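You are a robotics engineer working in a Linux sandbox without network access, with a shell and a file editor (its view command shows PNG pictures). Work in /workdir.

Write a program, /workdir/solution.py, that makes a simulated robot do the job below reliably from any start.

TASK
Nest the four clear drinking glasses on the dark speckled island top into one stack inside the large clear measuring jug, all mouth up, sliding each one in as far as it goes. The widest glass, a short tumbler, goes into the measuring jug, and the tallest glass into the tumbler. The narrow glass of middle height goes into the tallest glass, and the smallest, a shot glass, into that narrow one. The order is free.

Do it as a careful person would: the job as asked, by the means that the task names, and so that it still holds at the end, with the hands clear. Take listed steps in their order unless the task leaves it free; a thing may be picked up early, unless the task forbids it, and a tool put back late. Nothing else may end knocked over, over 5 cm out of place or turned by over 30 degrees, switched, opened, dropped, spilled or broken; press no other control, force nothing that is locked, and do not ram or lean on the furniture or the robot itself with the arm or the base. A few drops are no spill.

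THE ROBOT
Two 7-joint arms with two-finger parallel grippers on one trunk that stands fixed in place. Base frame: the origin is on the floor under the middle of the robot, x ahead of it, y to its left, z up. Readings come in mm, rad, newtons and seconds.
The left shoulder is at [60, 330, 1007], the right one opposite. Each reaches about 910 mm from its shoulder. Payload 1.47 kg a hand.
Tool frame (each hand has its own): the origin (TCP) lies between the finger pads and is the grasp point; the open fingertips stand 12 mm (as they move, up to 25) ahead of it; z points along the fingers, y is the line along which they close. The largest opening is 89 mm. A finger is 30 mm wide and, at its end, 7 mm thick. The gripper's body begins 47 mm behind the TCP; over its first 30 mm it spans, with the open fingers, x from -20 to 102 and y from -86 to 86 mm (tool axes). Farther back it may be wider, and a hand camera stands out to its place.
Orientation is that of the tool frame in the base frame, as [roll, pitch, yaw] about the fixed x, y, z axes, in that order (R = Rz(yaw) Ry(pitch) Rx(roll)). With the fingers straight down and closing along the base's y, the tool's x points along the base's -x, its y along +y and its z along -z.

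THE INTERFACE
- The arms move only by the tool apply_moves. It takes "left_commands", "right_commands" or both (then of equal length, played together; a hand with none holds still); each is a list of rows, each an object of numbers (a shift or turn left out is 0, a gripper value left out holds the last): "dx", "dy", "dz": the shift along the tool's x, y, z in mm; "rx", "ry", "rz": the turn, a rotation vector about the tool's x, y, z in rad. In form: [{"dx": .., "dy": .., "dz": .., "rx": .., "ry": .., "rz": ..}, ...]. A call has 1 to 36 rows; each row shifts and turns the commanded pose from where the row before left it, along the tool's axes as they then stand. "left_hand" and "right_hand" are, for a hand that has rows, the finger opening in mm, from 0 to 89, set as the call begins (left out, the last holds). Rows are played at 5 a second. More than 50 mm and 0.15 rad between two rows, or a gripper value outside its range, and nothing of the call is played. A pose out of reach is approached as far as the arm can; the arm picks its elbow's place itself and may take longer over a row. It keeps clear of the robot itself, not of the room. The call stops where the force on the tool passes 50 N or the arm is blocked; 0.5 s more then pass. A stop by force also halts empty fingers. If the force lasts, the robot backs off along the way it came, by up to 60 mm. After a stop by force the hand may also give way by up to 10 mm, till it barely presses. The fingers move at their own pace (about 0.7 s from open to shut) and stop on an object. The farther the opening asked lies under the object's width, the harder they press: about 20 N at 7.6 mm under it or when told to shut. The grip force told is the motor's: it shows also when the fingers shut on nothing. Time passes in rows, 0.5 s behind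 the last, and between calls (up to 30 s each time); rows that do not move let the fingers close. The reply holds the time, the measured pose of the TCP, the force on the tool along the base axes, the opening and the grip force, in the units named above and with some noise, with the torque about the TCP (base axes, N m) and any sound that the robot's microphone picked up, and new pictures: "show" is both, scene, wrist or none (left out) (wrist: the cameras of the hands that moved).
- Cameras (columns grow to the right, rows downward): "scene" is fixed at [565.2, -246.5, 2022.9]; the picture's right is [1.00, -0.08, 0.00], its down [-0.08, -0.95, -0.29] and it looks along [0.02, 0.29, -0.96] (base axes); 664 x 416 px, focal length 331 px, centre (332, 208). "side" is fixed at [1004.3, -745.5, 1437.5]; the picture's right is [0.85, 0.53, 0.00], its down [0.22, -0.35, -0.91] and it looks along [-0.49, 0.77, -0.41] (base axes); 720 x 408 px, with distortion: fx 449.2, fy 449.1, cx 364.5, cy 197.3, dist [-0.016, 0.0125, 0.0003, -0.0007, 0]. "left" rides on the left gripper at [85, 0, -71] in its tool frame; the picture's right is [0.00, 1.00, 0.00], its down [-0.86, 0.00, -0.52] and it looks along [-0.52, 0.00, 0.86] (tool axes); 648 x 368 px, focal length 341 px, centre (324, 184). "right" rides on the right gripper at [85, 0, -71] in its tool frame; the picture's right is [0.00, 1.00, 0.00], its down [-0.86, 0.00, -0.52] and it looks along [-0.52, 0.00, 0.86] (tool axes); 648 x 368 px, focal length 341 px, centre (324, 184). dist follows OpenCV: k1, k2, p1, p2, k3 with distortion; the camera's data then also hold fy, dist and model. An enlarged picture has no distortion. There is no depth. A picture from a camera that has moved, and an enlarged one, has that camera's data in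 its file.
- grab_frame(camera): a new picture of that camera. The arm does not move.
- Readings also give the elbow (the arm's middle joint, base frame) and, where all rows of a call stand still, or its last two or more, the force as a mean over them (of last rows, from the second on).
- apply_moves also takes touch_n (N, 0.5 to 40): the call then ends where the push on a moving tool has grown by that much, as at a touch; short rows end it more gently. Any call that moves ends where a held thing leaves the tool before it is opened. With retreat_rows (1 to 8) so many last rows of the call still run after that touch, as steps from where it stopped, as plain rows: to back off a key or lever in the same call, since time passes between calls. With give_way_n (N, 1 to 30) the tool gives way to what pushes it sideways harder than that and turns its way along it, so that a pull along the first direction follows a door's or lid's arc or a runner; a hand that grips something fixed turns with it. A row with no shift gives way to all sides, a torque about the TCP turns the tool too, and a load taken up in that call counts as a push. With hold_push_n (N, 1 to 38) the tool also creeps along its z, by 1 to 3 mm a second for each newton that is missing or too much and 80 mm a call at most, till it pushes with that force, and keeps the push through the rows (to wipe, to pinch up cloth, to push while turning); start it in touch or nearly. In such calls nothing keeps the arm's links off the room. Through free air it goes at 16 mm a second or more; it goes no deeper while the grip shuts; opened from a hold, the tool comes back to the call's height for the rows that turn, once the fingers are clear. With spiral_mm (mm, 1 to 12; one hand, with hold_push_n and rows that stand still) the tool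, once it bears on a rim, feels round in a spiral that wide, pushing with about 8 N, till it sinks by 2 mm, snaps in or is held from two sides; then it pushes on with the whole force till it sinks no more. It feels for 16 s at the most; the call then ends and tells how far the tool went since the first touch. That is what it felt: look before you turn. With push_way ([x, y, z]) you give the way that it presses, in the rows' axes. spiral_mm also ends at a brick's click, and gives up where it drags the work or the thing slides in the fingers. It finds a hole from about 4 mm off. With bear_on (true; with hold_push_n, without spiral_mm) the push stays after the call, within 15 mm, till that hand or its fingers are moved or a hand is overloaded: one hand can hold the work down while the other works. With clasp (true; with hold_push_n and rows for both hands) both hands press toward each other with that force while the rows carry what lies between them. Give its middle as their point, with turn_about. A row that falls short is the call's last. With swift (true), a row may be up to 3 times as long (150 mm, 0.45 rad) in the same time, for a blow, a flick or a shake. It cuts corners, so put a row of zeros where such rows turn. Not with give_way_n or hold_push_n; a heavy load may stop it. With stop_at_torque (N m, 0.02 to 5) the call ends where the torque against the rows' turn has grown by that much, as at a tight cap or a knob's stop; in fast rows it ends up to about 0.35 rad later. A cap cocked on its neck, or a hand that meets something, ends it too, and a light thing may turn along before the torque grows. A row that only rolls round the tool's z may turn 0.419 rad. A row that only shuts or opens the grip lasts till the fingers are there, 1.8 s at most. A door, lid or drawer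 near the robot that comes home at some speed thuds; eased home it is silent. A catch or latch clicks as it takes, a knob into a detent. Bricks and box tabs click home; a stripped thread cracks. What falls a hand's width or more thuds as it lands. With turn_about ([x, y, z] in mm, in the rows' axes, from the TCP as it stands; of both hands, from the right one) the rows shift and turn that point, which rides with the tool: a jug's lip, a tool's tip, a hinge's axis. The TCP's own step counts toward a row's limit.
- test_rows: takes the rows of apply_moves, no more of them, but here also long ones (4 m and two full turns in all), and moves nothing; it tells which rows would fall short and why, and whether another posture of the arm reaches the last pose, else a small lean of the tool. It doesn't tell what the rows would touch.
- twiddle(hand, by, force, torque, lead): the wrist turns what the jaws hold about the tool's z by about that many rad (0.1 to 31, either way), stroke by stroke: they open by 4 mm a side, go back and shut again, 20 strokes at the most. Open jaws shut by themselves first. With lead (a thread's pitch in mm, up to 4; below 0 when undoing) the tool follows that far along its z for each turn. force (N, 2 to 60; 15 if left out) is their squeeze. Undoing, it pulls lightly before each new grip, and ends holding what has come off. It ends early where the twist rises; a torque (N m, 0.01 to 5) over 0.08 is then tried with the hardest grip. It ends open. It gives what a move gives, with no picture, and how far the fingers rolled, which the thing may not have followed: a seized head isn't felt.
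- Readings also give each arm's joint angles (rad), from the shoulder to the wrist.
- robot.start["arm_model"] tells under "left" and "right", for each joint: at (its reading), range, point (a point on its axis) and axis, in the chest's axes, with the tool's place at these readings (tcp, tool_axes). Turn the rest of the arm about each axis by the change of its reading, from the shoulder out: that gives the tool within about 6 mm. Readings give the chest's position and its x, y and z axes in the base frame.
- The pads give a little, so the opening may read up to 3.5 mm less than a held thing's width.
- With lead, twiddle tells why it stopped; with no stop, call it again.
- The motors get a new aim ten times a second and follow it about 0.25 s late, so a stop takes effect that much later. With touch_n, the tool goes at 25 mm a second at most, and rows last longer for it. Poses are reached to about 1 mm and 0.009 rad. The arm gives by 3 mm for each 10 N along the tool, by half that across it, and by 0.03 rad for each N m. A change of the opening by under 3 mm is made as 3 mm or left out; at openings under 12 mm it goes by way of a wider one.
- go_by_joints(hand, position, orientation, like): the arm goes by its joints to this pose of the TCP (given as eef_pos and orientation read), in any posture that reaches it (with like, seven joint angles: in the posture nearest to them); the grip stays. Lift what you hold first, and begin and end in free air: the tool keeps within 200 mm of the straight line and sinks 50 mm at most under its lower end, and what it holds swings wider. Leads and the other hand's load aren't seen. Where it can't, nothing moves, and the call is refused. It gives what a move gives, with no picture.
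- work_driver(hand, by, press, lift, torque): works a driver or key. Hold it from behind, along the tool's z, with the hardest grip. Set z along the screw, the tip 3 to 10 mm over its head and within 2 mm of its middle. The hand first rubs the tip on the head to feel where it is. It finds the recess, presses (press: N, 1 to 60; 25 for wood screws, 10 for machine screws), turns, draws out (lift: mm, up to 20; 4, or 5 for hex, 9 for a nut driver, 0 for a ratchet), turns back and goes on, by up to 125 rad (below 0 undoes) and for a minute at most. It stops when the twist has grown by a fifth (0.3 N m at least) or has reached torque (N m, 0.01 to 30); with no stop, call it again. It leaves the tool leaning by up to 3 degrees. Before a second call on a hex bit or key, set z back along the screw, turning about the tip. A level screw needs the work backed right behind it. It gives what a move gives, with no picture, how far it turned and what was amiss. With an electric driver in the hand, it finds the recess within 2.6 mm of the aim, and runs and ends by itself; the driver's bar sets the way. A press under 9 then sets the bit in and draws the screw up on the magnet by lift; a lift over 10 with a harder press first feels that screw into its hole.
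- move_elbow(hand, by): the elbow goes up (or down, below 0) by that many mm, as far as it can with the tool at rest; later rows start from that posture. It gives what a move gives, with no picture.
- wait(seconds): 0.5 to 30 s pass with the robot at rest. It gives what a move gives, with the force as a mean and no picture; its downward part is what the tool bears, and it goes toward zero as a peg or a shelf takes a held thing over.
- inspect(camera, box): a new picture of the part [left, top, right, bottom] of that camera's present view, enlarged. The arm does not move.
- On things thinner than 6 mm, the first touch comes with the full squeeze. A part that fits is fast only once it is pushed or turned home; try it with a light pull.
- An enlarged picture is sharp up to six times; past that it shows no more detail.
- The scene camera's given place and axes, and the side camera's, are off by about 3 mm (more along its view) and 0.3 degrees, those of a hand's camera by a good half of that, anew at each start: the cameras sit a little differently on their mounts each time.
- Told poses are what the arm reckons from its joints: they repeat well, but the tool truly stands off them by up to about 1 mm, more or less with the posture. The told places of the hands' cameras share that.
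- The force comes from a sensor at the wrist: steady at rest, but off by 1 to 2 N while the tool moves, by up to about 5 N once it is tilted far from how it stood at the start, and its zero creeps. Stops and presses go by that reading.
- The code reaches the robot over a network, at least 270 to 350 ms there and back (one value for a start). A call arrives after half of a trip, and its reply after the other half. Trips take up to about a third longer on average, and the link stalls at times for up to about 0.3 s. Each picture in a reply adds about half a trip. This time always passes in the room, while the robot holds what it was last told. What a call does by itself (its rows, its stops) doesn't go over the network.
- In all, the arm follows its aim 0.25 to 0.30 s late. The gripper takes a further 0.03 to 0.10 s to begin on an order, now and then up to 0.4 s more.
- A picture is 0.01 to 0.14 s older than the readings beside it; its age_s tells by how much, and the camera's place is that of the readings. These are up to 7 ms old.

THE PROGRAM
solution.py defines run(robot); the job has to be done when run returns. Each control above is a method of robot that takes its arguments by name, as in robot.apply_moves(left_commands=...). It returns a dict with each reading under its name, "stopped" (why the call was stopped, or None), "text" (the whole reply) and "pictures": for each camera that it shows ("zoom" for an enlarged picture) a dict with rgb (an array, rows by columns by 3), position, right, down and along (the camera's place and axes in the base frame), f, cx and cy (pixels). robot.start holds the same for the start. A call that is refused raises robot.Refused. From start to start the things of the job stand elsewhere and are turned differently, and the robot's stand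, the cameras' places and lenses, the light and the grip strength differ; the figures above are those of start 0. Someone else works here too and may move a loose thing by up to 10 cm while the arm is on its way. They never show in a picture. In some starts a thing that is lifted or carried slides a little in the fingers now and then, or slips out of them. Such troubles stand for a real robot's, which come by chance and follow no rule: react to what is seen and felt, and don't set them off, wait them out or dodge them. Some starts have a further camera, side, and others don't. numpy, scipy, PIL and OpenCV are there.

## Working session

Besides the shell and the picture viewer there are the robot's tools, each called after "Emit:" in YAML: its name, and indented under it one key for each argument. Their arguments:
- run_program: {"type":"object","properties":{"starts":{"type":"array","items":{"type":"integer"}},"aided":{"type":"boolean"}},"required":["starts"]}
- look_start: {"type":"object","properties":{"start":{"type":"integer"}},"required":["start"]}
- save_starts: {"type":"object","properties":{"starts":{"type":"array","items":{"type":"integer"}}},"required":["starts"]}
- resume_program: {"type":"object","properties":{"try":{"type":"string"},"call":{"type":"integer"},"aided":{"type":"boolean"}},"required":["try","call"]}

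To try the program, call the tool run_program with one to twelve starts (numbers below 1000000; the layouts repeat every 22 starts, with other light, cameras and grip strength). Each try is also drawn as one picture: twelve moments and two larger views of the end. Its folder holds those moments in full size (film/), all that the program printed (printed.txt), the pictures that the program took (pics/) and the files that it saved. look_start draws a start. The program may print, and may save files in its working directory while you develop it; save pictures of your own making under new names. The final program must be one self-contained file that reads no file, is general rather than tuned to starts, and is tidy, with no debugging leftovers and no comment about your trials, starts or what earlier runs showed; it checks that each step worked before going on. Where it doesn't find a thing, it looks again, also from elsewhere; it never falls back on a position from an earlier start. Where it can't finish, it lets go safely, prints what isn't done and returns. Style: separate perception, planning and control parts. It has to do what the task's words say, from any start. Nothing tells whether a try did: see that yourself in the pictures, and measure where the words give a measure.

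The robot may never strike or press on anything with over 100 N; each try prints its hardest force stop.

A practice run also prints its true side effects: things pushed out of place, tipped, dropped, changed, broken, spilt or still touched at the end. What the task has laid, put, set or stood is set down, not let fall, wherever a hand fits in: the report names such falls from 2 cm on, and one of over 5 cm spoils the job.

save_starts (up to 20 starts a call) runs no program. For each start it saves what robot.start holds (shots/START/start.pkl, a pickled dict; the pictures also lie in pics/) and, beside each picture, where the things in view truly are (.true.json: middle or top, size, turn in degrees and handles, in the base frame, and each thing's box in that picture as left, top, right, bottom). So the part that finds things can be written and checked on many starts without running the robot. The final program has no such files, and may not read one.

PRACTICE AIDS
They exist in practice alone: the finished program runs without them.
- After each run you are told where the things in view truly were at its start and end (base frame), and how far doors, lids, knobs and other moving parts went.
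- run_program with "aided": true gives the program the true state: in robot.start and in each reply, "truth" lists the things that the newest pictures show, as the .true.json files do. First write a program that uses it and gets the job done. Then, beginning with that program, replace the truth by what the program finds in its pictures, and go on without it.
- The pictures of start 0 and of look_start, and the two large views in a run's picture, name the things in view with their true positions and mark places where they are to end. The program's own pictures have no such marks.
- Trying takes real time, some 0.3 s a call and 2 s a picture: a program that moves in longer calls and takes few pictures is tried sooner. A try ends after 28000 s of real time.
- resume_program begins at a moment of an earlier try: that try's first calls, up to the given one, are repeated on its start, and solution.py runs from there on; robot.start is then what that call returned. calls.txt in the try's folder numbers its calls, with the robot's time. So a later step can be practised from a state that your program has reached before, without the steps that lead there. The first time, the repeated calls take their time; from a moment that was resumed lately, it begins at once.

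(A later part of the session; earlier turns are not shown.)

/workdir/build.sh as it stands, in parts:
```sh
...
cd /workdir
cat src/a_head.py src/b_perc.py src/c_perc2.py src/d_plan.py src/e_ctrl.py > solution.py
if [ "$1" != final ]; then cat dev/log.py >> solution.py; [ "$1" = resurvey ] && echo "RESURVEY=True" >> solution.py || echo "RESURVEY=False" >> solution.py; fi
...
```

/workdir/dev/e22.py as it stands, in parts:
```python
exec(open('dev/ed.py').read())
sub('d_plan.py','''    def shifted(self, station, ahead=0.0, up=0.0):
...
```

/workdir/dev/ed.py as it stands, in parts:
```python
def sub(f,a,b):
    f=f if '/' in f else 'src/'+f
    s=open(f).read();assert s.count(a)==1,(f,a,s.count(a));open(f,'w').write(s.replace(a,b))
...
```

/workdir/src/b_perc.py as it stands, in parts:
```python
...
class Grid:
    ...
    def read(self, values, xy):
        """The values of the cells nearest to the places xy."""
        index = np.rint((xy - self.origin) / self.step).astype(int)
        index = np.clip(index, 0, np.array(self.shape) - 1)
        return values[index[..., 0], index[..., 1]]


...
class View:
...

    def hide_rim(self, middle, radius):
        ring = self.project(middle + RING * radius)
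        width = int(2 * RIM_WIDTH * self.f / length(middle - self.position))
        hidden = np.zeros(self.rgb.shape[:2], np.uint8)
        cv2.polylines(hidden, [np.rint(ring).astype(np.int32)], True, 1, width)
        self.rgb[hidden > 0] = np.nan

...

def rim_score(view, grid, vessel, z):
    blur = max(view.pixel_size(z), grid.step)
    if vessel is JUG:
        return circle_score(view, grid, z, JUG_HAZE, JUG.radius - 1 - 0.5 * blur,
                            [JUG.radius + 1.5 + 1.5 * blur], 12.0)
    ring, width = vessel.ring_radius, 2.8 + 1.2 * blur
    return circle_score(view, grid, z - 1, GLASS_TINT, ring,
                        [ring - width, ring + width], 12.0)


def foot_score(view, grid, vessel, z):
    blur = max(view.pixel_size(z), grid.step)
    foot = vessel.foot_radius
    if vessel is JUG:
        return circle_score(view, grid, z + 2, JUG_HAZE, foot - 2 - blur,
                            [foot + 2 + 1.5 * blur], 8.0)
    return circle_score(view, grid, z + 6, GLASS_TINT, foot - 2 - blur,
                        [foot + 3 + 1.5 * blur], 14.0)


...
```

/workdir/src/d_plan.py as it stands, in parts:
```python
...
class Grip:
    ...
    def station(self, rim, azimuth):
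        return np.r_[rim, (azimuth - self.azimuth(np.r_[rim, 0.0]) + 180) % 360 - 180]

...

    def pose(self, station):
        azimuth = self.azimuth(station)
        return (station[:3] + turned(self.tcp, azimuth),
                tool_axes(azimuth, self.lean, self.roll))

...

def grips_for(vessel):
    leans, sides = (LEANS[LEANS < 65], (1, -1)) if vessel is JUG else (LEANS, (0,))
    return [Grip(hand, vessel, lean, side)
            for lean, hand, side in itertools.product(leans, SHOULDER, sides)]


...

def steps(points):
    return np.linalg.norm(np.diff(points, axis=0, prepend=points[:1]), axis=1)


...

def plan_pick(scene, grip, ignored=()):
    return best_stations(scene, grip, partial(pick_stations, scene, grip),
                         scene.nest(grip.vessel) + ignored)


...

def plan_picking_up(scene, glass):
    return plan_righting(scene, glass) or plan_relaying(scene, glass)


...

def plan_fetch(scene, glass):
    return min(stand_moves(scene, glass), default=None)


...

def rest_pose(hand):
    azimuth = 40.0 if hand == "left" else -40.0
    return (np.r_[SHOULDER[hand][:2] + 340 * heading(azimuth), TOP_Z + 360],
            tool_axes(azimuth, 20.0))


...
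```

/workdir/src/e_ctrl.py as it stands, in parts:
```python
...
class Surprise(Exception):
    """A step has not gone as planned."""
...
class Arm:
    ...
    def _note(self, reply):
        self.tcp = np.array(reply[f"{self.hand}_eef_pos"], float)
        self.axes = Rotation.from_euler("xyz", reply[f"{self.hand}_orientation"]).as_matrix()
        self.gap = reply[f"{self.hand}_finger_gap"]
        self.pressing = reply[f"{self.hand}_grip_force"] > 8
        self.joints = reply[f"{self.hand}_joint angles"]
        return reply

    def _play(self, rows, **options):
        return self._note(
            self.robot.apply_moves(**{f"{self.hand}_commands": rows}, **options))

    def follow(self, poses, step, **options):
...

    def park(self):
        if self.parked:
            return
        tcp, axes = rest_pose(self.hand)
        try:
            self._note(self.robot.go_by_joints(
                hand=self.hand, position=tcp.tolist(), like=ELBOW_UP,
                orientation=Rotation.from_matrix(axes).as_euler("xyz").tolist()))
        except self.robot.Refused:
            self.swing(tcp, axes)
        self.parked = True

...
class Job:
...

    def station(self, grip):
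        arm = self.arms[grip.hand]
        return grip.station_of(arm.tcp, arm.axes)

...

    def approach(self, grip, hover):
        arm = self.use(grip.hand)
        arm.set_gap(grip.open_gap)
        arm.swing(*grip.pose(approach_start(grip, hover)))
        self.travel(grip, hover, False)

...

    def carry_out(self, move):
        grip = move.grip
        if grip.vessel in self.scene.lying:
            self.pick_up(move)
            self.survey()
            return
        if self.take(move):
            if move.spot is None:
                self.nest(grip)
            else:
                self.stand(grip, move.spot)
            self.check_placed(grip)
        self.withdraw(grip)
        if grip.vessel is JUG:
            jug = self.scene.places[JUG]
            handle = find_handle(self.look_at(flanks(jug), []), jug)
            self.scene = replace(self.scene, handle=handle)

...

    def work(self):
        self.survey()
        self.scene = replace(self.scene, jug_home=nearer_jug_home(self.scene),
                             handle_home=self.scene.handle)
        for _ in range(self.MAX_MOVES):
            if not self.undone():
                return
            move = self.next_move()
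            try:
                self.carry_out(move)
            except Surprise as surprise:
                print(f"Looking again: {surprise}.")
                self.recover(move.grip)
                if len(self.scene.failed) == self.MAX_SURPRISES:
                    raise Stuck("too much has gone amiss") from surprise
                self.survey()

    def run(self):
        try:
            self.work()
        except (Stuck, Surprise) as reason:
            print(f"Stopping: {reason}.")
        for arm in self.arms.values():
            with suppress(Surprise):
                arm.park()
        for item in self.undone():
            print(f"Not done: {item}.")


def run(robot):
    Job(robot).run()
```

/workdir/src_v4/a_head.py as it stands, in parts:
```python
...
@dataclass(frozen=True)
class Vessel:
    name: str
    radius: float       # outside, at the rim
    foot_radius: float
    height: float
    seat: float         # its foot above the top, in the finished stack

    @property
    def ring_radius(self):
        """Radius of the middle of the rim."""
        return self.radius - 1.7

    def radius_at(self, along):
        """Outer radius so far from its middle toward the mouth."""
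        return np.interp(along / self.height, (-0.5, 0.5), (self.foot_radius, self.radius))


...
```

Emit:
run_program:
  starts: [220,221,222,223,224,225,226,227,228,229,230]

```text
start 220: the program ran to its end; ended at 385 s after 172 calls; force stops 0; side effects: none; picture: runs/028_start220/film.png
truly, at the start (base frame, mm): tumbler middle [513.0, 159.0, 950.0], turned 97.0 degrees; measuring jug top [895.0, 61.0, 904.0], turned 33.0 degrees; tall glass middle [626.0, -320.0, 970.0], turned -148.0 degrees; tumbler top [513.0, 159.0, 908.0], turned 97.0 degrees; cider glass middle [565.0, 404.0, 955.0], turned 106.0 degrees; tall glass top [626.0, -320.0, 908.0], turned -148.0 degrees; tot glass middle [911.0, -86.0, 938.0], turned -109.0 degrees; cider glass top [565.0, 404.0, 908.0], turned 106.0 degrees
truly, at the end (base frame, mm): tumbler middle [882.0, 76.0, 954.0], turned 89.0 degrees; measuring jug top [865.0, 80.0, 904.0], turned 36.0 degrees; tall glass middle [882.0, 76.0, 989.0], turned -121.0 degrees; cider glass middle [882.0, 76.0, 996.0], turned 91.0 degrees; tall glass top [882.0, 76.0, 927.0], turned -121.0 degrees; tot glass middle [882.0, 76.0, 1020.0], turned -90.0 degrees; cider glass top [882.0, 76.0, 949.0], turned 91.0 degrees

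start 221: the program ran to its end; ended at 297 s after 140 calls; force stops 0; side effects: none; picture: runs/028_start221/film.png
truly, at the start (base frame, mm): tumbler middle [580.0, -28.0, 950.0], turned -94.0 degrees; measuring jug top [799.0, 55.0, 904.0], turned 172.0 degrees; tall glass middle [726.0, -231.0, 970.0], turned 132.0 degrees; tumbler top [580.0, -28.0, 908.0], turned -94.0 degrees; cider glass middle [579.0, 393.0, 955.0], turned -29.0 degrees; tall glass top [726.0, -231.0, 908.0], turned 132.0 degrees; tot glass middle [863.0, -167.0, 938.0], turned -149.0 degrees; cider glass top [579.0, 393.0, 908.0], turned -29.0 degrees
truly, at the end (base frame, mm): tumbler middle [813.0, 53.0, 954.0], turned -90.0 degrees; measuring jug top [800.0, 55.0, 904.0], turned 172.0 degrees; tall glass middle [812.0, 53.0, 989.0], turned 152.0 degrees; tumbler top [813.0, 53.0, 912.0], turned -90.0 degrees; cider glass middle [812.0, 53.0, 996.0], turned -60.0 degrees; tall glass top [813.0, 53.0, 927.0], turned 152.0 degrees; tot glass middle [812.0, 53.0, 1019.0], turned -132.0 degrees; cider glass top [813.0, 53.0, 948.0], turned -60.0 degrees
truly, parts that move: string drawer slides from 0 (shut) to 257 (open) mm: 0 at the start, 0 to 0 on the way, 0 at the end; baking spoon drawer slides from 0 (shut) to 257 (open) mm: 0 at the start, 0 to 0 on the way, 0 at the end; napkin drawer slides from 0 (shut) to 257 (open) mm: 0 at the start, 0 to 0 on the way, 0 at the end

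start 222: the program ran to its end; ended at 296 s after 141 calls; force stops 0; side effects: none; picture: runs/028_start222/film.png
truly, at the start (base frame, mm): tumbler middle [578.0, 78.0, 950.0], turned 100.0 degrees; measuring jug top [782.0, 43.0, 904.0], turned -20.0 degrees; tall glass middle [738.0, -254.0, 970.0], turned 84.0 degrees; tumbler top [578.0, 78.0, 908.0], turned 100.0 degrees; cider glass middle [636.0, 531.0, 955.0], turned 180.0 degrees; tall glass top [738.0, -254.0, 908.0], turned 84.0 degrees; tot glass middle [773.0, -109.0, 938.0], turned -144.0 degrees; cider glass top [636.0, 531.0, 908.0], turned 180.0 degrees
truly, at the end (base frame, mm): tumbler middle [783.0, 38.0, 954.0], turned 107.0 degrees; measuring jug top [782.0, 43.0, 904.0], turned -20.0 degrees; tall glass middle [783.0, 38.0, 989.0], turned 101.0 degrees; tumbler top [783.0, 38.0, 912.0], turned 107.0 degrees; cider glass middle [783.0, 39.0, 995.0], turned 138.0 degrees; tall glass top [783.0, 38.0, 927.0], turned 101.0 degrees; tot glass middle [783.0, 39.0, 1018.0], turned -151.0 degrees; cider glass top [783.0, 38.0, 948.0], turned 138.0 degrees
truly, parts that move: string drawer slides from 0 (shut) to 257 (open) mm: 0 at the start, 0 to 0 on the way, 0 at the end; baking spoon drawer slides from 0 (shut) to 257 (open) mm: 0 at the start, 0 to 0 on the way, 0 at the end; napkin drawer slides from 0 (shut) to 257 (open) mm: 0 at the start, 0 to 0 on the way, 0 at the end

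start 223: the program ran to its end; ended at 379 s after 184 calls; force stops 0; side effects: none; picture: runs/028_start223/film.png
truly, at the start (base frame, mm): tumbler middle [516.0, 269.0, 950.0], turned -111.0 degrees; measuring jug top [612.0, 0.0, 904.0], turned 0.0 degrees; tall glass middle [537.0, -252.0, 970.0], turned -14.0 degrees; tumbler top [516.0, 269.0, 908.0], turned -111.0 degrees; cider glass middle [542.0, 486.0, 955.0], turned 176.0 degrees; tall glass top [537.0, -252.0, 908.0], turned -14.0 degrees; tot glass middle [727.0, -110.0, 938.0], turned -19.0 degrees; cider glass top [542.0, 486.0, 908.0], turned 176.0 degrees; measuring jug middle [627.0, 0.0, 972.0], turned 0.0 degrees
truly, at the end (base frame, mm): tumbler middle [614.0, -5.0, 954.0], turned -138.0 degrees; tall glass middle [613.0, -5.0, 989.0], turned 6.0 degrees; tumbler top [614.0, -5.0, 912.0], turned -138.0 degrees; cider glass middle [613.0, -5.0, 994.0], turned 109.0 degrees; tall glass top [614.0, -5.0, 926.0], turned 6.0 degrees; tot glass middle [613.0, -5.0, 1017.0], turned -1.0 degrees; cider glass top [614.0, -5.0, 946.0], turned 109.0 degrees
Looking again: stopped in row 6 (right hand): the held thing left the tool; the commanded pose is now the measured one.

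start 224: the program ran to its end; ended at 384 s after 187 calls; force stops 0; side effects: none; picture: runs/028_start224/film.png
truly, at the start (base frame, mm): tumbler middle [528.0, 75.0, 950.0], turned -174.0 degrees; measuring jug top [862.0, -37.0, 904.0], turned 137.0 degrees; tall glass middle [513.0, -231.0, 970.0], turned -46.0 degrees; tumbler top [528.0, 75.0, 908.0], turned -174.0 degrees; cider glass middle [503.0, 483.0, 955.0], turned 78.0 degrees; tall glass top [513.0, -231.0, 908.0], turned -46.0 degrees; tot glass middle [736.0, -173.0, 938.0], turned 72.0 degrees; cider glass top [503.0, 483.0, 908.0], turned 78.0 degrees
truly, at the end (base frame, mm): tumbler middle [876.0, -34.0, 954.0], turned 161.0 degrees; measuring jug top [860.0, -37.0, 904.0], turned 137.0 degrees; tall glass middle [876.0, -34.0, 989.0], turned -51.0 degrees; tumbler top [876.0, -34.0, 912.0], turned 161.0 degrees; cider glass middle [876.0, -34.0, 996.0], turned -10.0 degrees; tot glass middle [876.0, -34.0, 1020.0], turned 64.0 degrees; cider glass top [876.0, -34.0, 949.0], turned -10.0 degrees
truly, parts that move: string drawer slides from 0 (shut) to 257 (open) mm: 0 at the start, 0 to 0 on the way, 0 at the end; baking spoon drawer slides from 0 (shut) to 257 (open) mm: 0 at the start, 0 to 0 on the way, 0 at the end; napkin drawer slides from 0 (shut) to 257 (open) mm: 0 at the start, 0 to 0 on the way, 0 at the end
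Looking again: the right hand can't bring the shot glass to its place.

start 225: the program ran to its end; ended at 426 s after 196 calls; force stops 0; side effects: none; picture: runs/028_start225/film.png
truly, at the start (base frame, mm): tumbler middle [620.0, 53.0, 950.0], turned -70.0 degrees; measuring jug top [789.0, -196.0, 904.0], turned 95.0 degrees; tall glass middle [727.0, -327.0, 970.0], turned 130.0 degrees; tumbler top [620.0, 53.0, 908.0], turned -70.0 degrees; cider glass middle [647.0, 311.0, 955.0], turned 108.0 degrees; tall glass top [727.0, -327.0, 908.0], turned 130.0 degrees; tot glass middle [896.0, -100.0, 938.0], turned -173.0 degrees; cider glass top [647.0, 311.0, 908.0], turned 108.0 degrees
truly, at the end (base frame, mm): tumbler middle [784.0, -193.0, 954.0], turned -92.0 degrees; measuring jug top [787.0, -193.0, 904.0], turned 92.0 degrees; tall glass middle [784.0, -193.0, 989.0], turned 141.0 degrees; tumbler top [784.0, -193.0, 912.0], turned -92.0 degrees; cider glass middle [784.0, -193.0, 997.0], turned 74.0 degrees; tall glass top [784.0, -193.0, 927.0], turned 141.0 degrees; tot glass middle [784.0, -193.0, 1021.0], turned -143.0 degrees; cider glass top [784.0, -193.0, 950.0], turned 74.0 degrees

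start 226: the program ran to its end; ended at 302 s after 147 calls; force stops 0; side effects: none; picture: runs/028_start226/film.png
truly, at the start (base frame, mm): tumbler middle [550.0, 117.0, 950.0], turned 88.0 degrees; measuring jug top [745.0, 109.0, 904.0], turned -10.0 degrees; tall glass middle [556.0, -4.0, 970.0], turned -133.0 degrees; tumbler top [550.0, 117.0, 908.0], turned 88.0 degrees; cider glass middle [536.0, 326.0, 955.0], turned 103.0 degrees; tall glass top [556.0, -4.0, 908.0], turned -133.0 degrees; tot glass middle [893.0, -15.0, 938.0], turned 44.0 degrees; cider glass top [536.0, 326.0, 908.0], turned 103.0 degrees
truly, at the end (base frame, mm): tumbler middle [747.0, 113.0, 954.0], turned 148.0 degrees; measuring jug top [745.0, 109.0, 904.0], turned -10.0 degrees; tall glass middle [747.0, 112.0, 989.0], turned -117.0 degrees; tumbler top [747.0, 113.0, 912.0], turned 148.0 degrees; cider glass middle [747.0, 112.0, 996.0], turned 105.0 degrees; tall glass top [747.0, 113.0, 927.0], turned -117.0 degrees; tot glass middle [746.0, 112.0, 1020.0], turned 35.0 degrees; cider glass top [747.0, 112.0, 949.0], turned 105.0 degrees
truly, parts that move: string drawer slides from 0 (shut) to 257 (open) mm: 0 at the start, 0 to 0 on the way, 0 at the end

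start 227: the program ran to its end; ended at 314 s after 141 calls; force stops 0; side effects: none; picture: runs/028_start227/film.png
truly, at the start (base frame, mm): tumbler middle [526.0, 297.0, 950.0], turned 151.0 degrees; measuring jug top [753.0, 3.0, 904.0], turned -43.0 degrees; tall glass middle [512.0, -42.0, 970.0], turned 160.0 degrees; tumbler top [526.0, 297.0, 908.0], turned 151.0 degrees; cider glass middle [690.0, 478.0, 955.0], turned -96.0 degrees; tall glass top [512.0, -42.0, 908.0], turned 160.0 degrees; tot glass middle [947.0, -196.0, 938.0], turned 66.0 degrees; cider glass top [690.0, 478.0, 908.0], turned -96.0 degrees; measuring jug middle [764.0, -7.0, 972.0], turned -43.0 degrees
truly, at the end (base frame, mm): tumbler middle [749.0, -3.0, 954.0], turned 133.0 degrees; measuring jug top [753.0, 3.0, 904.0], turned -43.0 degrees; tall glass middle [748.0, -2.0, 989.0], turned 176.0 degrees; tumbler top [749.0, -3.0, 912.0], turned 133.0 degrees; cider glass middle [748.0, -2.0, 996.0], turned -78.0 degrees; tall glass top [749.0, -3.0, 927.0], turned 176.0 degrees; tot glass middle [748.0, -1.0, 1020.0], turned 101.0 degrees; cider glass top [749.0, -2.0, 949.0], turned -78.0 degrees

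start 228: the program ran to its end; ended at 318 s after 147 calls; force stops 0; side effects: none; picture: runs/028_start228/film.png
truly, at the start (base frame, mm): tumbler middle [685.0, 92.0, 950.0], turned 150.0 degrees; measuring jug top [848.0, -14.0, 904.0], turned -117.0 degrees; tall glass middle [542.0, -40.0, 970.0], turned -84.0 degrees; tumbler top [685.0, 92.0, 908.0], turned 150.0 degrees; cider glass middle [598.0, 545.0, 955.0], turned 29.0 degrees; tall glass top [542.0, -40.0, 908.0], turned -84.0 degrees; tot glass middle [747.0, -184.0, 938.0], turned 174.0 degrees; cider glass top [598.0, 545.0, 908.0], turned 29.0 degrees
truly, at the end (base frame, mm): tumbler middle [858.0, -21.0, 954.0], turned 139.0 degrees; tall glass middle [858.0, -21.0, 989.0], turned -94.0 degrees; cider glass middle [858.0, -21.0, 996.0], turned -20.0 degrees; tall glass top [858.0, -21.0, 927.0], turned -94.0 degrees; tot glass middle [858.0, -21.0, 1020.0], turned -162.0 degrees
truly, parts that move: string drawer slides from 0 (shut) to 257 (open) mm: 0 at the start, 0 to 0 on the way, 0 at the end; napkin drawer slides from 0 (shut) to 257 (open) mm: 0 at the start, 0 to 0 on the way, 0 at the end; baking spoon drawer slides from 0 (shut) to 257 (open) mm: 0 at the start, 0 to 0 on the way, 0 at the end

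start 229: the program ran to its end; ended at 440 s after 209 calls; force stops 0; side effects: none; picture: runs/028_start229/film.png
truly, at the start (base frame, mm): tumbler middle [607.0, 164.0, 950.0], turned 170.0 degrees; measuring jug top [735.0, -171.0, 904.0], turned 0.0 degrees; tall glass middle [553.0, -386.0, 970.0], turned -59.0 degrees; tumbler top [607.0, 164.0, 908.0], turned 170.0 degrees; cider glass middle [538.0, 368.0, 955.0], turned -78.0 degrees; tall glass top [553.0, -386.0, 908.0], turned -59.0 degrees; tot glass middle [920.0, -196.0, 938.0], turned 122.0 degrees; cider glass top [538.0, 368.0, 908.0], turned -78.0 degrees
truly, at the end (base frame, mm): tumbler middle [731.0, -163.0, 954.0], turned 131.0 degrees; measuring jug top [730.0, -164.0, 904.0], turned -2.0 degrees; tall glass middle [731.0, -164.0, 989.0], turned -39.0 degrees; tumbler top [731.0, -163.0, 912.0], turned 131.0 degrees; cider glass middle [731.0, -164.0, 996.0], turned -114.0 degrees; tall glass top [731.0, -163.0, 927.0], turned -39.0 degrees; tot glass middle [732.0, -165.0, 1020.0], turned 103.0 degrees; cider glass top [731.0, -164.0, 949.0], turned -114.0 degrees

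start 230: the program ran to its end; ended at 328 s after 160 calls; force stops 0; side effects: none; picture: runs/028_start230/film.png
truly, at the start (base frame, mm): tumbler middle [567.0, 211.0, 950.0], turned 67.0 degrees; measuring jug top [676.0, 0.0, 904.0], turned 0.0 degrees; tall glass middle [779.0, -146.0, 970.0], turned -43.0 degrees; tumbler top [567.0, 211.0, 908.0], turned 67.0 degrees; cider glass middle [660.0, 403.0, 955.0], turned 156.0 degrees; tall glass top [779.0, -146.0, 908.0], turned -43.0 degrees; tot glass middle [893.0, -60.0, 938.0], turned -105.0 degrees; cider glass top [660.0, 403.0, 908.0], turned 156.0 degrees; measuring jug middle [691.0, 0.0, 972.0], turned 0.0 degrees
truly, at the end (base frame, mm): tumbler middle [674.0, 0.0, 954.0], turned 46.0 degrees; measuring jug top [676.0, 0.0, 904.0], turned -1.0 degrees; tall glass middle [675.0, -1.0, 989.0], turned -34.0 degrees; tumbler top [674.0, 0.0, 912.0], turned 46.0 degrees; cider glass middle [675.0, -1.0, 994.0], turned 115.0 degrees; tall glass top [674.0, 0.0, 926.0], turned -34.0 degrees; tot glass middle [676.0, -1.0, 1017.0], turned -99.0 degrees; cider glass top [675.0, 0.0, 947.0], turned 115.0 degrees
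```

View /workdir/runs/028_start220/film.png

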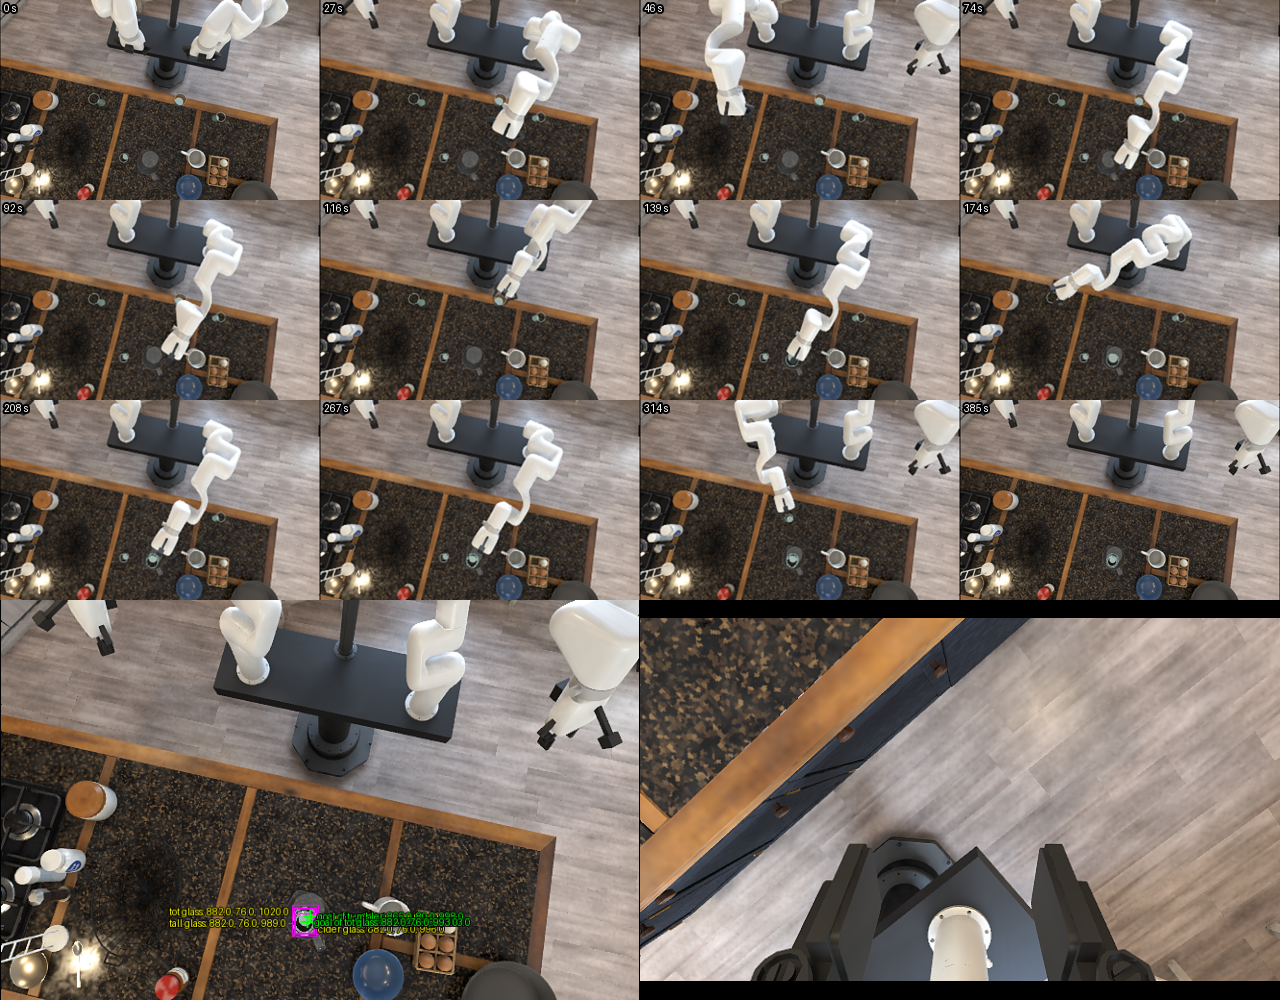

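Emit:
run_program:
  starts: [231,232,233,234,235,236,237,238,239,240,241]

```text
start 231: the program ran to its end; ended at 359 s after 167 calls; force stops 0; side effects: none; picture: runs/029_start231/film.png
truly, at the start (base frame, mm): tumbler middle [539.0, 135.0, 950.0], turned 13.0 degrees; measuring jug top [610.0, 0.0, 904.0], turned 0.0 degrees; tall glass middle [610.0, -353.0, 970.0], turned -5.0 degrees; tumbler top [539.0, 135.0, 908.0], turned 13.0 degrees; cider glass middle [528.0, 285.0, 955.0], turned 156.0 degrees; tall glass top [610.0, -353.0, 908.0], turned -5.0 degrees; tot glass middle [811.0, -63.0, 938.0], turned -162.0 degrees; cider glass top [528.0, 285.0, 908.0], turned 156.0 degrees; measuring jug middle [625.0, 0.0, 972.0], turned 0.0 degrees; milk jug middle [676.0, 228.0, 960.0], turned -100.0 degrees
truly, at the end (base frame, mm): tumbler middle [612.0, -1.0, 954.0], turned 7.0 degrees; measuring jug top [610.0, 0.0, 904.0], turned -1.0 degrees; tall glass middle [611.0, -2.0, 990.0], turned 31.0 degrees; tumbler top [612.0, -1.0, 912.0], turned 7.0 degrees; cider glass middle [611.0, -2.0, 996.0], turned 135.0 degrees; tall glass top [612.0, -1.0, 928.0], turned 31.0 degrees; tot glass middle [610.0, -2.0, 1020.0], turned -152.0 degrees; cider glass top [611.0, -1.0, 949.0], turned 135.0 degrees
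truly, parts that move: string drawer slides from 0 (shut) to 257 (open) mm: 0 at the start, 0 to 0 on the way, 0 at the end; baking spoon drawer slides from 0 (shut) to 257 (open) mm: 0 at the start, 0 to 0 on the way, 0 at the end
Looking again: stopped in row 6 (left hand): the held thing left the tool; the commanded pose is now the measured one.

start 232: the program ran to its end; ended at 319 s after 147 calls; force stops 0; side effects: none; picture: runs/029_start232/film.png
truly, at the start (base frame, mm): tumbler middle [535.0, -10.0, 950.0], turned 76.0 degrees; measuring jug top [770.0, 61.0, 904.0], turned 178.0 degrees; tall glass middle [524.0, -332.0, 970.0], turned -119.0 degrees; tumbler top [535.0, -10.0, 908.0], turned 76.0 degrees; cider glass middle [586.0, 487.0, 955.0], turned -180.0 degrees; tall glass top [524.0, -332.0, 908.0], turned -119.0 degrees; tot glass middle [855.0, -145.0, 938.0], turned -157.0 degrees; cider glass top [586.0, 487.0, 908.0], turned -180.0 degrees
truly, at the end (base frame, mm): tumbler middle [774.0, 58.0, 954.0], turned 113.0 degrees; measuring jug top [770.0, 60.0, 904.0], turned 177.0 degrees; tall glass middle [774.0, 58.0, 989.0], turned -89.0 degrees; tumbler top [774.0, 58.0, 912.0], turned 113.0 degrees; cider glass middle [774.0, 57.0, 996.0], turned 129.0 degrees; tall glass top [774.0, 58.0, 927.0], turned -89.0 degrees; tot glass middle [773.0, 57.0, 1020.0], turned -125.0 degrees; cider glass top [774.0, 58.0, 949.0], turned 129.0 degrees
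truly, parts that move: string drawer slides from 0 (shut) to 257 (open) mm: 0 at the start, 0 to 0 on the way, 0 at the end

start 233: the program ran to its end; ended at 282 s after 133 calls; force stops 0; side effects: none; picture: runs/029_start233/film.png
truly, at the start (base frame, mm): tumbler middle [592.0, 190.0, 950.0], turned -29.0 degrees; measuring jug top [789.0, 67.0, 904.0], turned 0.0 degrees; tall glass middle [605.0, 12.0, 970.0], turned -40.0 degrees; tumbler top [592.0, 190.0, 908.0], turned -29.0 degrees; cider glass middle [559.0, 333.0, 955.0], turned -80.0 degrees; tall glass top [605.0, 12.0, 908.0], turned -40.0 degrees; tot glass middle [886.0, -142.0, 938.0], turned 53.0 degrees; cider glass top [559.0, 333.0, 908.0], turned -80.0 degrees
truly, at the end (base frame, mm): tumbler middle [792.0, 68.0, 954.0], turned -42.0 degrees; measuring jug top [789.0, 67.0, 904.0], turned 0.0 degrees; tall glass middle [792.0, 68.0, 989.0], turned -30.0 degrees; tumbler top [792.0, 68.0, 912.0], turned -42.0 degrees; cider glass middle [792.0, 68.0, 996.0], turned -99.0 degrees; tall glass top [792.0, 68.0, 927.0], turned -30.0 degrees; tot glass middle [792.0, 68.0, 1020.0], turned 81.0 degrees; cider glass top [792.0, 68.0, 949.0], turned -99.0 degrees
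truly, parts that move: string drawer slides from 0 (shut) to 257 (open) mm: 0 at the start, 0 to 0 on the way, 0 at the end; napkin drawer slides from 0 (shut) to 257 (open) mm: 0 at the start, 0 to 0 on the way, 0 at the end

start 234: the program ran to its end; ended at 276 s after 131 calls; force stops 0; side effects: none; picture: runs/029_start234/film.png
truly, at the start (base frame, mm): tumbler middle [578.0, -292.0, 950.0], turned -174.0 degrees; measuring jug top [550.0, -491.0, 904.0], turned 117.0 degrees; tall glass middle [221.0, -675.0, 970.0], turned 3.0 degrees; tumbler top [578.0, -292.0, 908.0], turned -174.0 degrees; cider glass middle [791.0, -123.0, 955.0], turned 168.0 degrees; tall glass top [221.0, -675.0, 908.0], turned 3.0 degrees; tot glass middle [438.0, -613.0, 938.0], turned 113.0 degrees; cider glass top [791.0, -123.0, 908.0], turned 168.0 degrees; measuring jug middle [544.0, -478.0, 972.0], turned 117.0 degrees
truly, at the end (base frame, mm): tumbler middle [550.0, -494.0, 954.0], turned 158.0 degrees; measuring jug top [550.0, -490.0, 904.0], turned 116.0 degrees; tall glass middle [550.0, -493.0, 989.0], turned 12.0 degrees; tumbler top [550.0, -494.0, 912.0], turned 158.0 degrees; cider glass middle [550.0, -493.0, 996.0], turned 153.0 degrees; tall glass top [550.0, -494.0, 927.0], turned 12.0 degrees; tot glass middle [550.0, -493.0, 1020.0], turned 116.0 degrees; cider glass top [550.0, -494.0, 949.0], turned 153.0 degrees; measuring jug middle [544.0, -477.0, 972.0], turned 116.0 degrees
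truly, parts that move: string drawer slides from 0 (shut) to 257 (open) mm: 0 at the start, 0 to 0 on the way, 0 at the end; baking spoon drawer slides from 0 (shut) to 257 (open) mm: 0 at the start, 0 to 0 on the way, 0 at the end; napkin drawer slides from 0 (shut) to 257 (open) mm: 0 at the start, 0 to 0 on the way, 0 at the end

start 235: the program ran to its end; ended at 295 s after 136 calls; force stops 0; side effects: none; picture: runs/029_start235/film.png
truly, at the start (base frame, mm): tumbler middle [638.0, 112.0, 950.0], turned -5.0 degrees; measuring jug top [843.0, -62.0, 904.0], turned 86.0 degrees; tall glass middle [713.0, -167.0, 970.0], turned 62.0 degrees; tumbler top [638.0, 112.0, 908.0], turned -5.0 degrees; cider glass middle [604.0, 383.0, 955.0], turned -3.0 degrees; tall glass top [713.0, -167.0, 908.0], turned 62.0 degrees; tot glass middle [800.0, -230.0, 938.0], turned 180.0 degrees; cider glass top [604.0, 383.0, 908.0], turned -3.0 degrees
truly, at the end (base frame, mm): tumbler middle [851.0, -59.0, 954.0], turned -31.0 degrees; measuring jug top [842.0, -61.0, 904.0], turned 85.0 degrees; tall glass middle [851.0, -58.0, 989.0], turned 67.0 degrees; tumbler top [851.0, -59.0, 912.0], turned -31.0 degrees; cider glass middle [851.0, -58.0, 996.0], turned -37.0 degrees; tall glass top [851.0, -59.0, 927.0], turned 67.0 degrees; tot glass middle [851.0, -58.0, 1020.0], turned 178.0 degrees; cider glass top [851.0, -59.0, 949.0], turned -37.0 degrees
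truly, parts that move: string drawer slides from 0 (shut) to 257 (open) mm: 0 at the start, 0 to 0 on the way, 0 at the end; baking spoon drawer slides from 0 (shut) to 257 (open) mm: 0 at the start, 0 to 0 on the way, 0 at the end; napkin drawer slides from 0 (shut) to 257 (open) mm: 0 at the start, 0 to 0 on the way, 0 at the end

start 236: the program ran to its end; ended at 323 s after 151 calls; force stops 0; side effects: none; picture: runs/029_start236/film.png
truly, at the start (base frame, mm): tumbler middle [520.0, 180.0, 950.0], turned 125.0 degrees; measuring jug top [719.0, 38.0, 904.0], turned 63.0 degrees; tall glass middle [547.0, -301.0, 970.0], turned -100.0 degrees; tumbler top [520.0, 180.0, 908.0], turned 125.0 degrees; cider glass middle [634.0, 223.0, 955.0], turned -24.0 degrees; tall glass top [547.0, -301.0, 908.0], turned -100.0 degrees; tot glass middle [739.0, -119.0, 938.0], turned -5.0 degrees; cider glass top [634.0, 223.0, 908.0], turned -24.0 degrees
truly, at the end (base frame, mm): tumbler middle [715.0, 38.0, 954.0], turned 125.0 degrees; measuring jug top [719.0, 38.0, 904.0], turned 62.0 degrees; tall glass middle [715.0, 38.0, 989.0], turned -71.0 degrees; tumbler top [715.0, 38.0, 912.0], turned 125.0 degrees; cider glass middle [715.0, 38.0, 996.0], turned -37.0 degrees; tall glass top [715.0, 38.0, 927.0], turned -71.0 degrees; tot glass middle [715.0, 39.0, 1019.0], turned -1.0 degrees; cider glass top [715.0, 38.0, 949.0], turned -37.0 degrees
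truly, parts that move: string drawer slides from 0 (shut) to 257 (open) mm: 0 at the start, 0 to 0 on the way, 0 at the end; baking spoon drawer slides from 0 (shut) to 257 (open) mm: 0 at the start, 0 to 0 on the way, 0 at the end
Looking again: the shot glass is not in the hand.

start 237: the program ran to its end; ended at 299 s after 143 calls; force stops 0; side effects: none; picture: runs/029_start237/film.png
truly, at the start (base frame, mm): tumbler middle [625.0, 102.0, 950.0], turned 177.0 degrees; measuring jug top [813.0, -89.0, 904.0], turned -60.0 degrees; tall glass middle [539.0, 4.0, 970.0], turned 7.0 degrees; tumbler top [625.0, 102.0, 908.0], turned 177.0 degrees; cider glass middle [540.0, 503.0, 955.0], turned 112.0 degrees; tall glass top [539.0, 4.0, 908.0], turned 7.0 degrees; tot glass middle [670.0, -200.0, 938.0], turned 180.0 degrees; cider glass top [540.0, 503.0, 908.0], turned 112.0 degrees
truly, at the end (base frame, mm): tumbler middle [816.0, -101.0, 954.0], turned -172.0 degrees; measuring jug top [810.0, -91.0, 904.0], turned -56.0 degrees; tall glass middle [816.0, -101.0, 989.0], turned -11.0 degrees; tumbler top [816.0, -101.0, 912.0], turned -172.0 degrees; cider glass middle [817.0, -101.0, 996.0], turned 63.0 degrees; tall glass top [816.0, -101.0, 927.0], turned -11.0 degrees; tot glass middle [817.0, -101.0, 1020.0], turned 169.0 degrees; cider glass top [816.0, -101.0, 949.0], turned 63.0 degrees
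truly, parts that move: string drawer slides from 0 (shut) to 257 (open) mm: 0 at the start, 0 to 0 on the way, 0 at the end

start 238: the program ran to its end; ended at 304 s after 142 calls; force stops 0; side effects: none; picture: runs/029_start238/film.png
truly, at the start (base frame, mm): tumbler middle [602.0, 302.0, 950.0], turned -178.0 degrees; measuring jug top [772.0, 65.0, 904.0], turned -55.0 degrees; tall glass middle [514.0, -309.0, 970.0], turned 118.0 degrees; tumbler top [602.0, 302.0, 908.0], turned -178.0 degrees; cider glass middle [510.0, 566.0, 955.0], turned 28.0 degrees; tall glass top [514.0, -309.0, 908.0], turned 118.0 degrees; tot glass middle [845.0, -125.0, 938.0], turned 24.0 degrees; cider glass top [510.0, 566.0, 908.0], turned 28.0 degrees
truly, at the end (base frame, mm): tumbler middle [773.0, 69.0, 954.0], turned 162.0 degrees; measuring jug top [772.0, 65.0, 904.0], turned -55.0 degrees; tall glass middle [773.0, 69.0, 989.0], turned 153.0 degrees; tumbler top [773.0, 69.0, 912.0], turned 162.0 degrees; cider glass middle [773.0, 69.0, 996.0], turned -22.0 degrees; tall glass top [773.0, 69.0, 927.0], turned 153.0 degrees; tot glass middle [772.0, 69.0, 1019.0], turned 51.0 degrees; cider glass top [773.0, 69.0, 948.0], turned -22.0 degrees
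truly, parts that move: napkin drawer slides from 0 (shut) to 257 (open) mm: 0 at the start, 0 to 0 on the way, 0 at the end

start 239: the program ran to its end; ended at 491 s after 240 calls; force stops 0; side effects: none; picture: runs/029_start239/film.png
truly, at the start (base frame, mm): tumbler middle [513.0, -7.0, 950.0], turned 115.0 degrees; measuring jug top [723.0, -45.0, 904.0], turned 15.0 degrees; tall glass middle [548.0, -329.0, 970.0], turned 133.0 degrees; tumbler top [513.0, -7.0, 908.0], turned 115.0 degrees; cider glass middle [606.0, 459.0, 955.0], turned -27.0 degrees; tall glass top [548.0, -329.0, 908.0], turned 133.0 degrees; tot glass middle [905.0, -129.0, 938.0], turned -113.0 degrees; cider glass top [606.0, 459.0, 908.0], turned -27.0 degrees
truly, at the end (base frame, mm): tumbler middle [724.0, -43.0, 954.0], turned 101.0 degrees; measuring jug top [723.0, -45.0, 904.0], turned 15.0 degrees; tall glass middle [724.0, -43.0, 989.0], turned 155.0 degrees; tumbler top [724.0, -43.0, 912.0], turned 101.0 degrees; cider glass middle [724.0, -43.0, 996.0], turned 157.0 degrees; tall glass top [724.0, -43.0, 927.0], turned 155.0 degrees; tot glass middle [723.0, -43.0, 1020.0], turned -132.0 degrees; cider glass top [724.0, -43.0, 949.0], turned 157.0 degrees
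truly, parts that move: string drawer slides from 0 (shut) to 257 (open) mm: 0 at the start, 0 to 0 on the way, 0 at the end; baking spoon drawer slides from 0 (shut) to 257 (open) mm: 0 at the start, 0 to 0 on the way, 0 at the end; napkin drawer slides from 0 (shut) to 257 (open) mm: 0 at the start, 0 to 0 on the way, 0 at the end
Looking again: stopped in row 5 (left hand): the held thing left the tool; the commanded pose is now the measured one.

start 240: the program ran to its end; ended at 484 s after 231 calls; force stops 0; side effects: none; picture: runs/029_start240/film.png
truly, at the start (base frame, mm): tumbler middle [520.0, 93.0, 950.0], turned -102.0 degrees; measuring jug top [713.0, -131.0, 904.0], turned 26.0 degrees; tall glass middle [562.0, -38.0, 970.0], turned -120.0 degrees; tumbler top [520.0, 93.0, 908.0], turned -102.0 degrees; cider glass middle [603.0, 220.0, 955.0], turned 108.0 degrees; tall glass top [562.0, -38.0, 908.0], turned -120.0 degrees; tot glass middle [885.0, -187.0, 938.0], turned -157.0 degrees; cider glass top [603.0, 220.0, 908.0], turned 108.0 degrees; measuring jug middle [726.0, -125.0, 972.0], turned 26.0 degrees
truly, at the end (base frame, mm): tumbler middle [722.0, -135.0, 954.0], turned -123.0 degrees; measuring jug top [713.0, -130.0, 904.0], turned 26.0 degrees; tall glass middle [721.0, -135.0, 989.0], turned -130.0 degrees; tumbler top [722.0, -135.0, 912.0], turned -123.0 degrees; cider glass middle [721.0, -136.0, 996.0], turned 83.0 degrees; tall glass top [722.0, -135.0, 927.0], turned -130.0 degrees; tot glass middle [721.0, -136.0, 1020.0], turned -168.0 degrees; cider glass top [722.0, -135.0, 949.0], turned 83.0 degrees
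truly, parts that move: string drawer slides from 0 (shut) to 257 (open) mm: 0 at the start, 0 to 0 on the way, 0 at the end
Looking again: stopped in row 6 (right hand): the held thing left the tool; the commanded pose is now the measured one.
Looking again: stopped in row 7 (right hand): the held thing left the tool; the commanded pose is now the measured one.
Looking again: stopped in row 4 (left hand): the held thing left the tool; the commanded pose is now the measured one.

start 241: the program ran to its end; ended at 365 s after 182 calls; force stops 0; side effects: none; picture: runs/029_start241/film.png
truly, at the start (base frame, mm): tumbler middle [523.0, -63.0, 950.0], turned 8.0 degrees; measuring jug top [745.0, -67.0, 904.0], turned -1.0 degrees; tall glass middle [644.0, -204.0, 970.0], turned 36.0 degrees; tumbler top [523.0, -63.0, 908.0], turned 8.0 degrees; cider glass middle [523.0, 389.0, 955.0], turned 31.0 degrees; tall glass top [644.0, -204.0, 908.0], turned 36.0 degrees; tot glass middle [902.0, -153.0, 938.0], turned -145.0 degrees; cider glass top [523.0, 389.0, 908.0], turned 31.0 degrees
truly, at the end (base frame, mm): tumbler middle [747.0, -65.0, 954.0], turned -11.0 degrees; measuring jug top [745.0, -68.0, 904.0], turned -1.0 degrees; tall glass middle [747.0, -65.0, 989.0], turned 45.0 degrees; tumbler top [747.0, -65.0, 912.0], turned -11.0 degrees; cider glass middle [747.0, -65.0, 996.0], turned 12.0 degrees; tall glass top [747.0, -65.0, 927.0], turned 45.0 degrees; tot glass middle [747.0, -65.0, 1020.0], turned -168.0 degrees; cider glass top [747.0, -65.0, 949.0], turned 12.0 degrees
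truly, parts that move: string drawer slides from 0 (shut) to 257 (open) mm: 0 at the start, 0 to 0 on the way, 0 at the end; baking spoon drawer slides from 0 (shut) to 257 (open) mm: 0 at the start, 0 to 0 on the way, 0 at the end; napkin drawer slides from 0 (shut) to 257 (open) mm: 0 at the start, 0 to 0 on the way, 0 at the end
Looking again: the tumbler has slid in the fingers.
```

```bash
cd /workdir && cp solution.py good_22of22.py && cp -r src src_v5 && cat > dev/e23.py <<'E'
exec(open('dev/ed.py').read())
sub('e_ctrl.py','''        return self._note(
            self.robot.apply_moves(**{f"{self.hand}_commands": rows}, **options))
''','''        try:
            reply = self.robot.apply_moves(**{f"{self.hand}_commands": rows}, **options)
        except self.robot.Refused as refusal:
            raise Surprise(f"a move of the {self.hand} hand was refused") from refusal
        return self._note(reply)
''')
def doc(f,head,text):
    pad=' '*(len(head)-len(head.lstrip())+4)
    sub(f,'\n'+head+'\n','\n'+head+'\n'+pad+'"""'+text+'"""\n')
doc('a_head.py','class Vessel:','The shape of the jug or of a glass.')
doc('b_perc.py','    def hide_rim(self, middle, radius):','Blanks out a level ring.')
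doc('b_perc.py','def rim_score(view, grid, vessel, z):',"How well the vessel's rim, at height z, fits at each place (0 to 1).")
doc('b_perc.py','def foot_score(view, grid, vessel, z):',"How well the vessel's foot, at height z, fits at each place (0 to 1).")
doc('d_plan.py','def grips_for(vessel):','All grips on the standing vessel, the steepest first.')
doc('d_plan.py','def steps(points):','How far each point is from the one before it.')
doc('d_plan.py','def plan_pick(scene, grip, ignored=()):','(cost, stations) for taking the vessel as if the ignored ones were not there.')
doc('d_plan.py','def plan_picking_up(scene, glass):','The next move toward standing a lying glass up, or None.')
doc('d_plan.py','def plan_fetch(scene, glass):','The best move of the glass to where both hands reach it, or None.')
doc('d_plan.py','def rest_pose(hand):',"A pose high up and out of the other hand's way.")
doc('d_plan.py','    def pose(self, station):',"The TCP and the tool's axes at the station.")
doc('e_ctrl.py','    def park(self):','Goes to the rest pose, with the elbow up.')
doc('e_ctrl.py','    def station(self, grip):','The station at which the hand is now.')
doc('e_ctrl.py','    def approach(self, grip, hover):','Brings the open hand to the station from which it looks at a vessel.')
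doc('e_ctrl.py','    def carry_out(self, move):','Makes one move, and ends with the hand empty and in free air.')
doc('e_ctrl.py','    def work(self):','Makes move after move, with a fresh look round after each surprise.')
doc('e_ctrl.py','    def run(self):',"Works as far as it can, parks the arms and tells what isn't done.")
E
python dev/e23.py && ./build.sh final && python dev/lint.py | tail -1 && diff good_22of22.py solution.py | grep -v '"""' | grep '^[<>]'; grep -n "open(\|pickle\|truth\|print(" solution.py
```

```text
lines 1908 long []
<         return self._note(
<             self.robot.apply_moves(**{f"{self.hand}_commands": rows}, **options))
>         try:
>             reply = self.robot.apply_moves(**{f"{self.hand}_commands": rows}, **options)
>         except self.robot.Refused as refusal:
>             raise Surprise(f"a move of the {self.hand} hand was refused") from refusal
>         return self._note(reply)
1888:                print(f"Looking again: {surprise}.")
1899:            print(f"Stopping: {reason}.")
1904:            print(f"Not done: {item}.")
```

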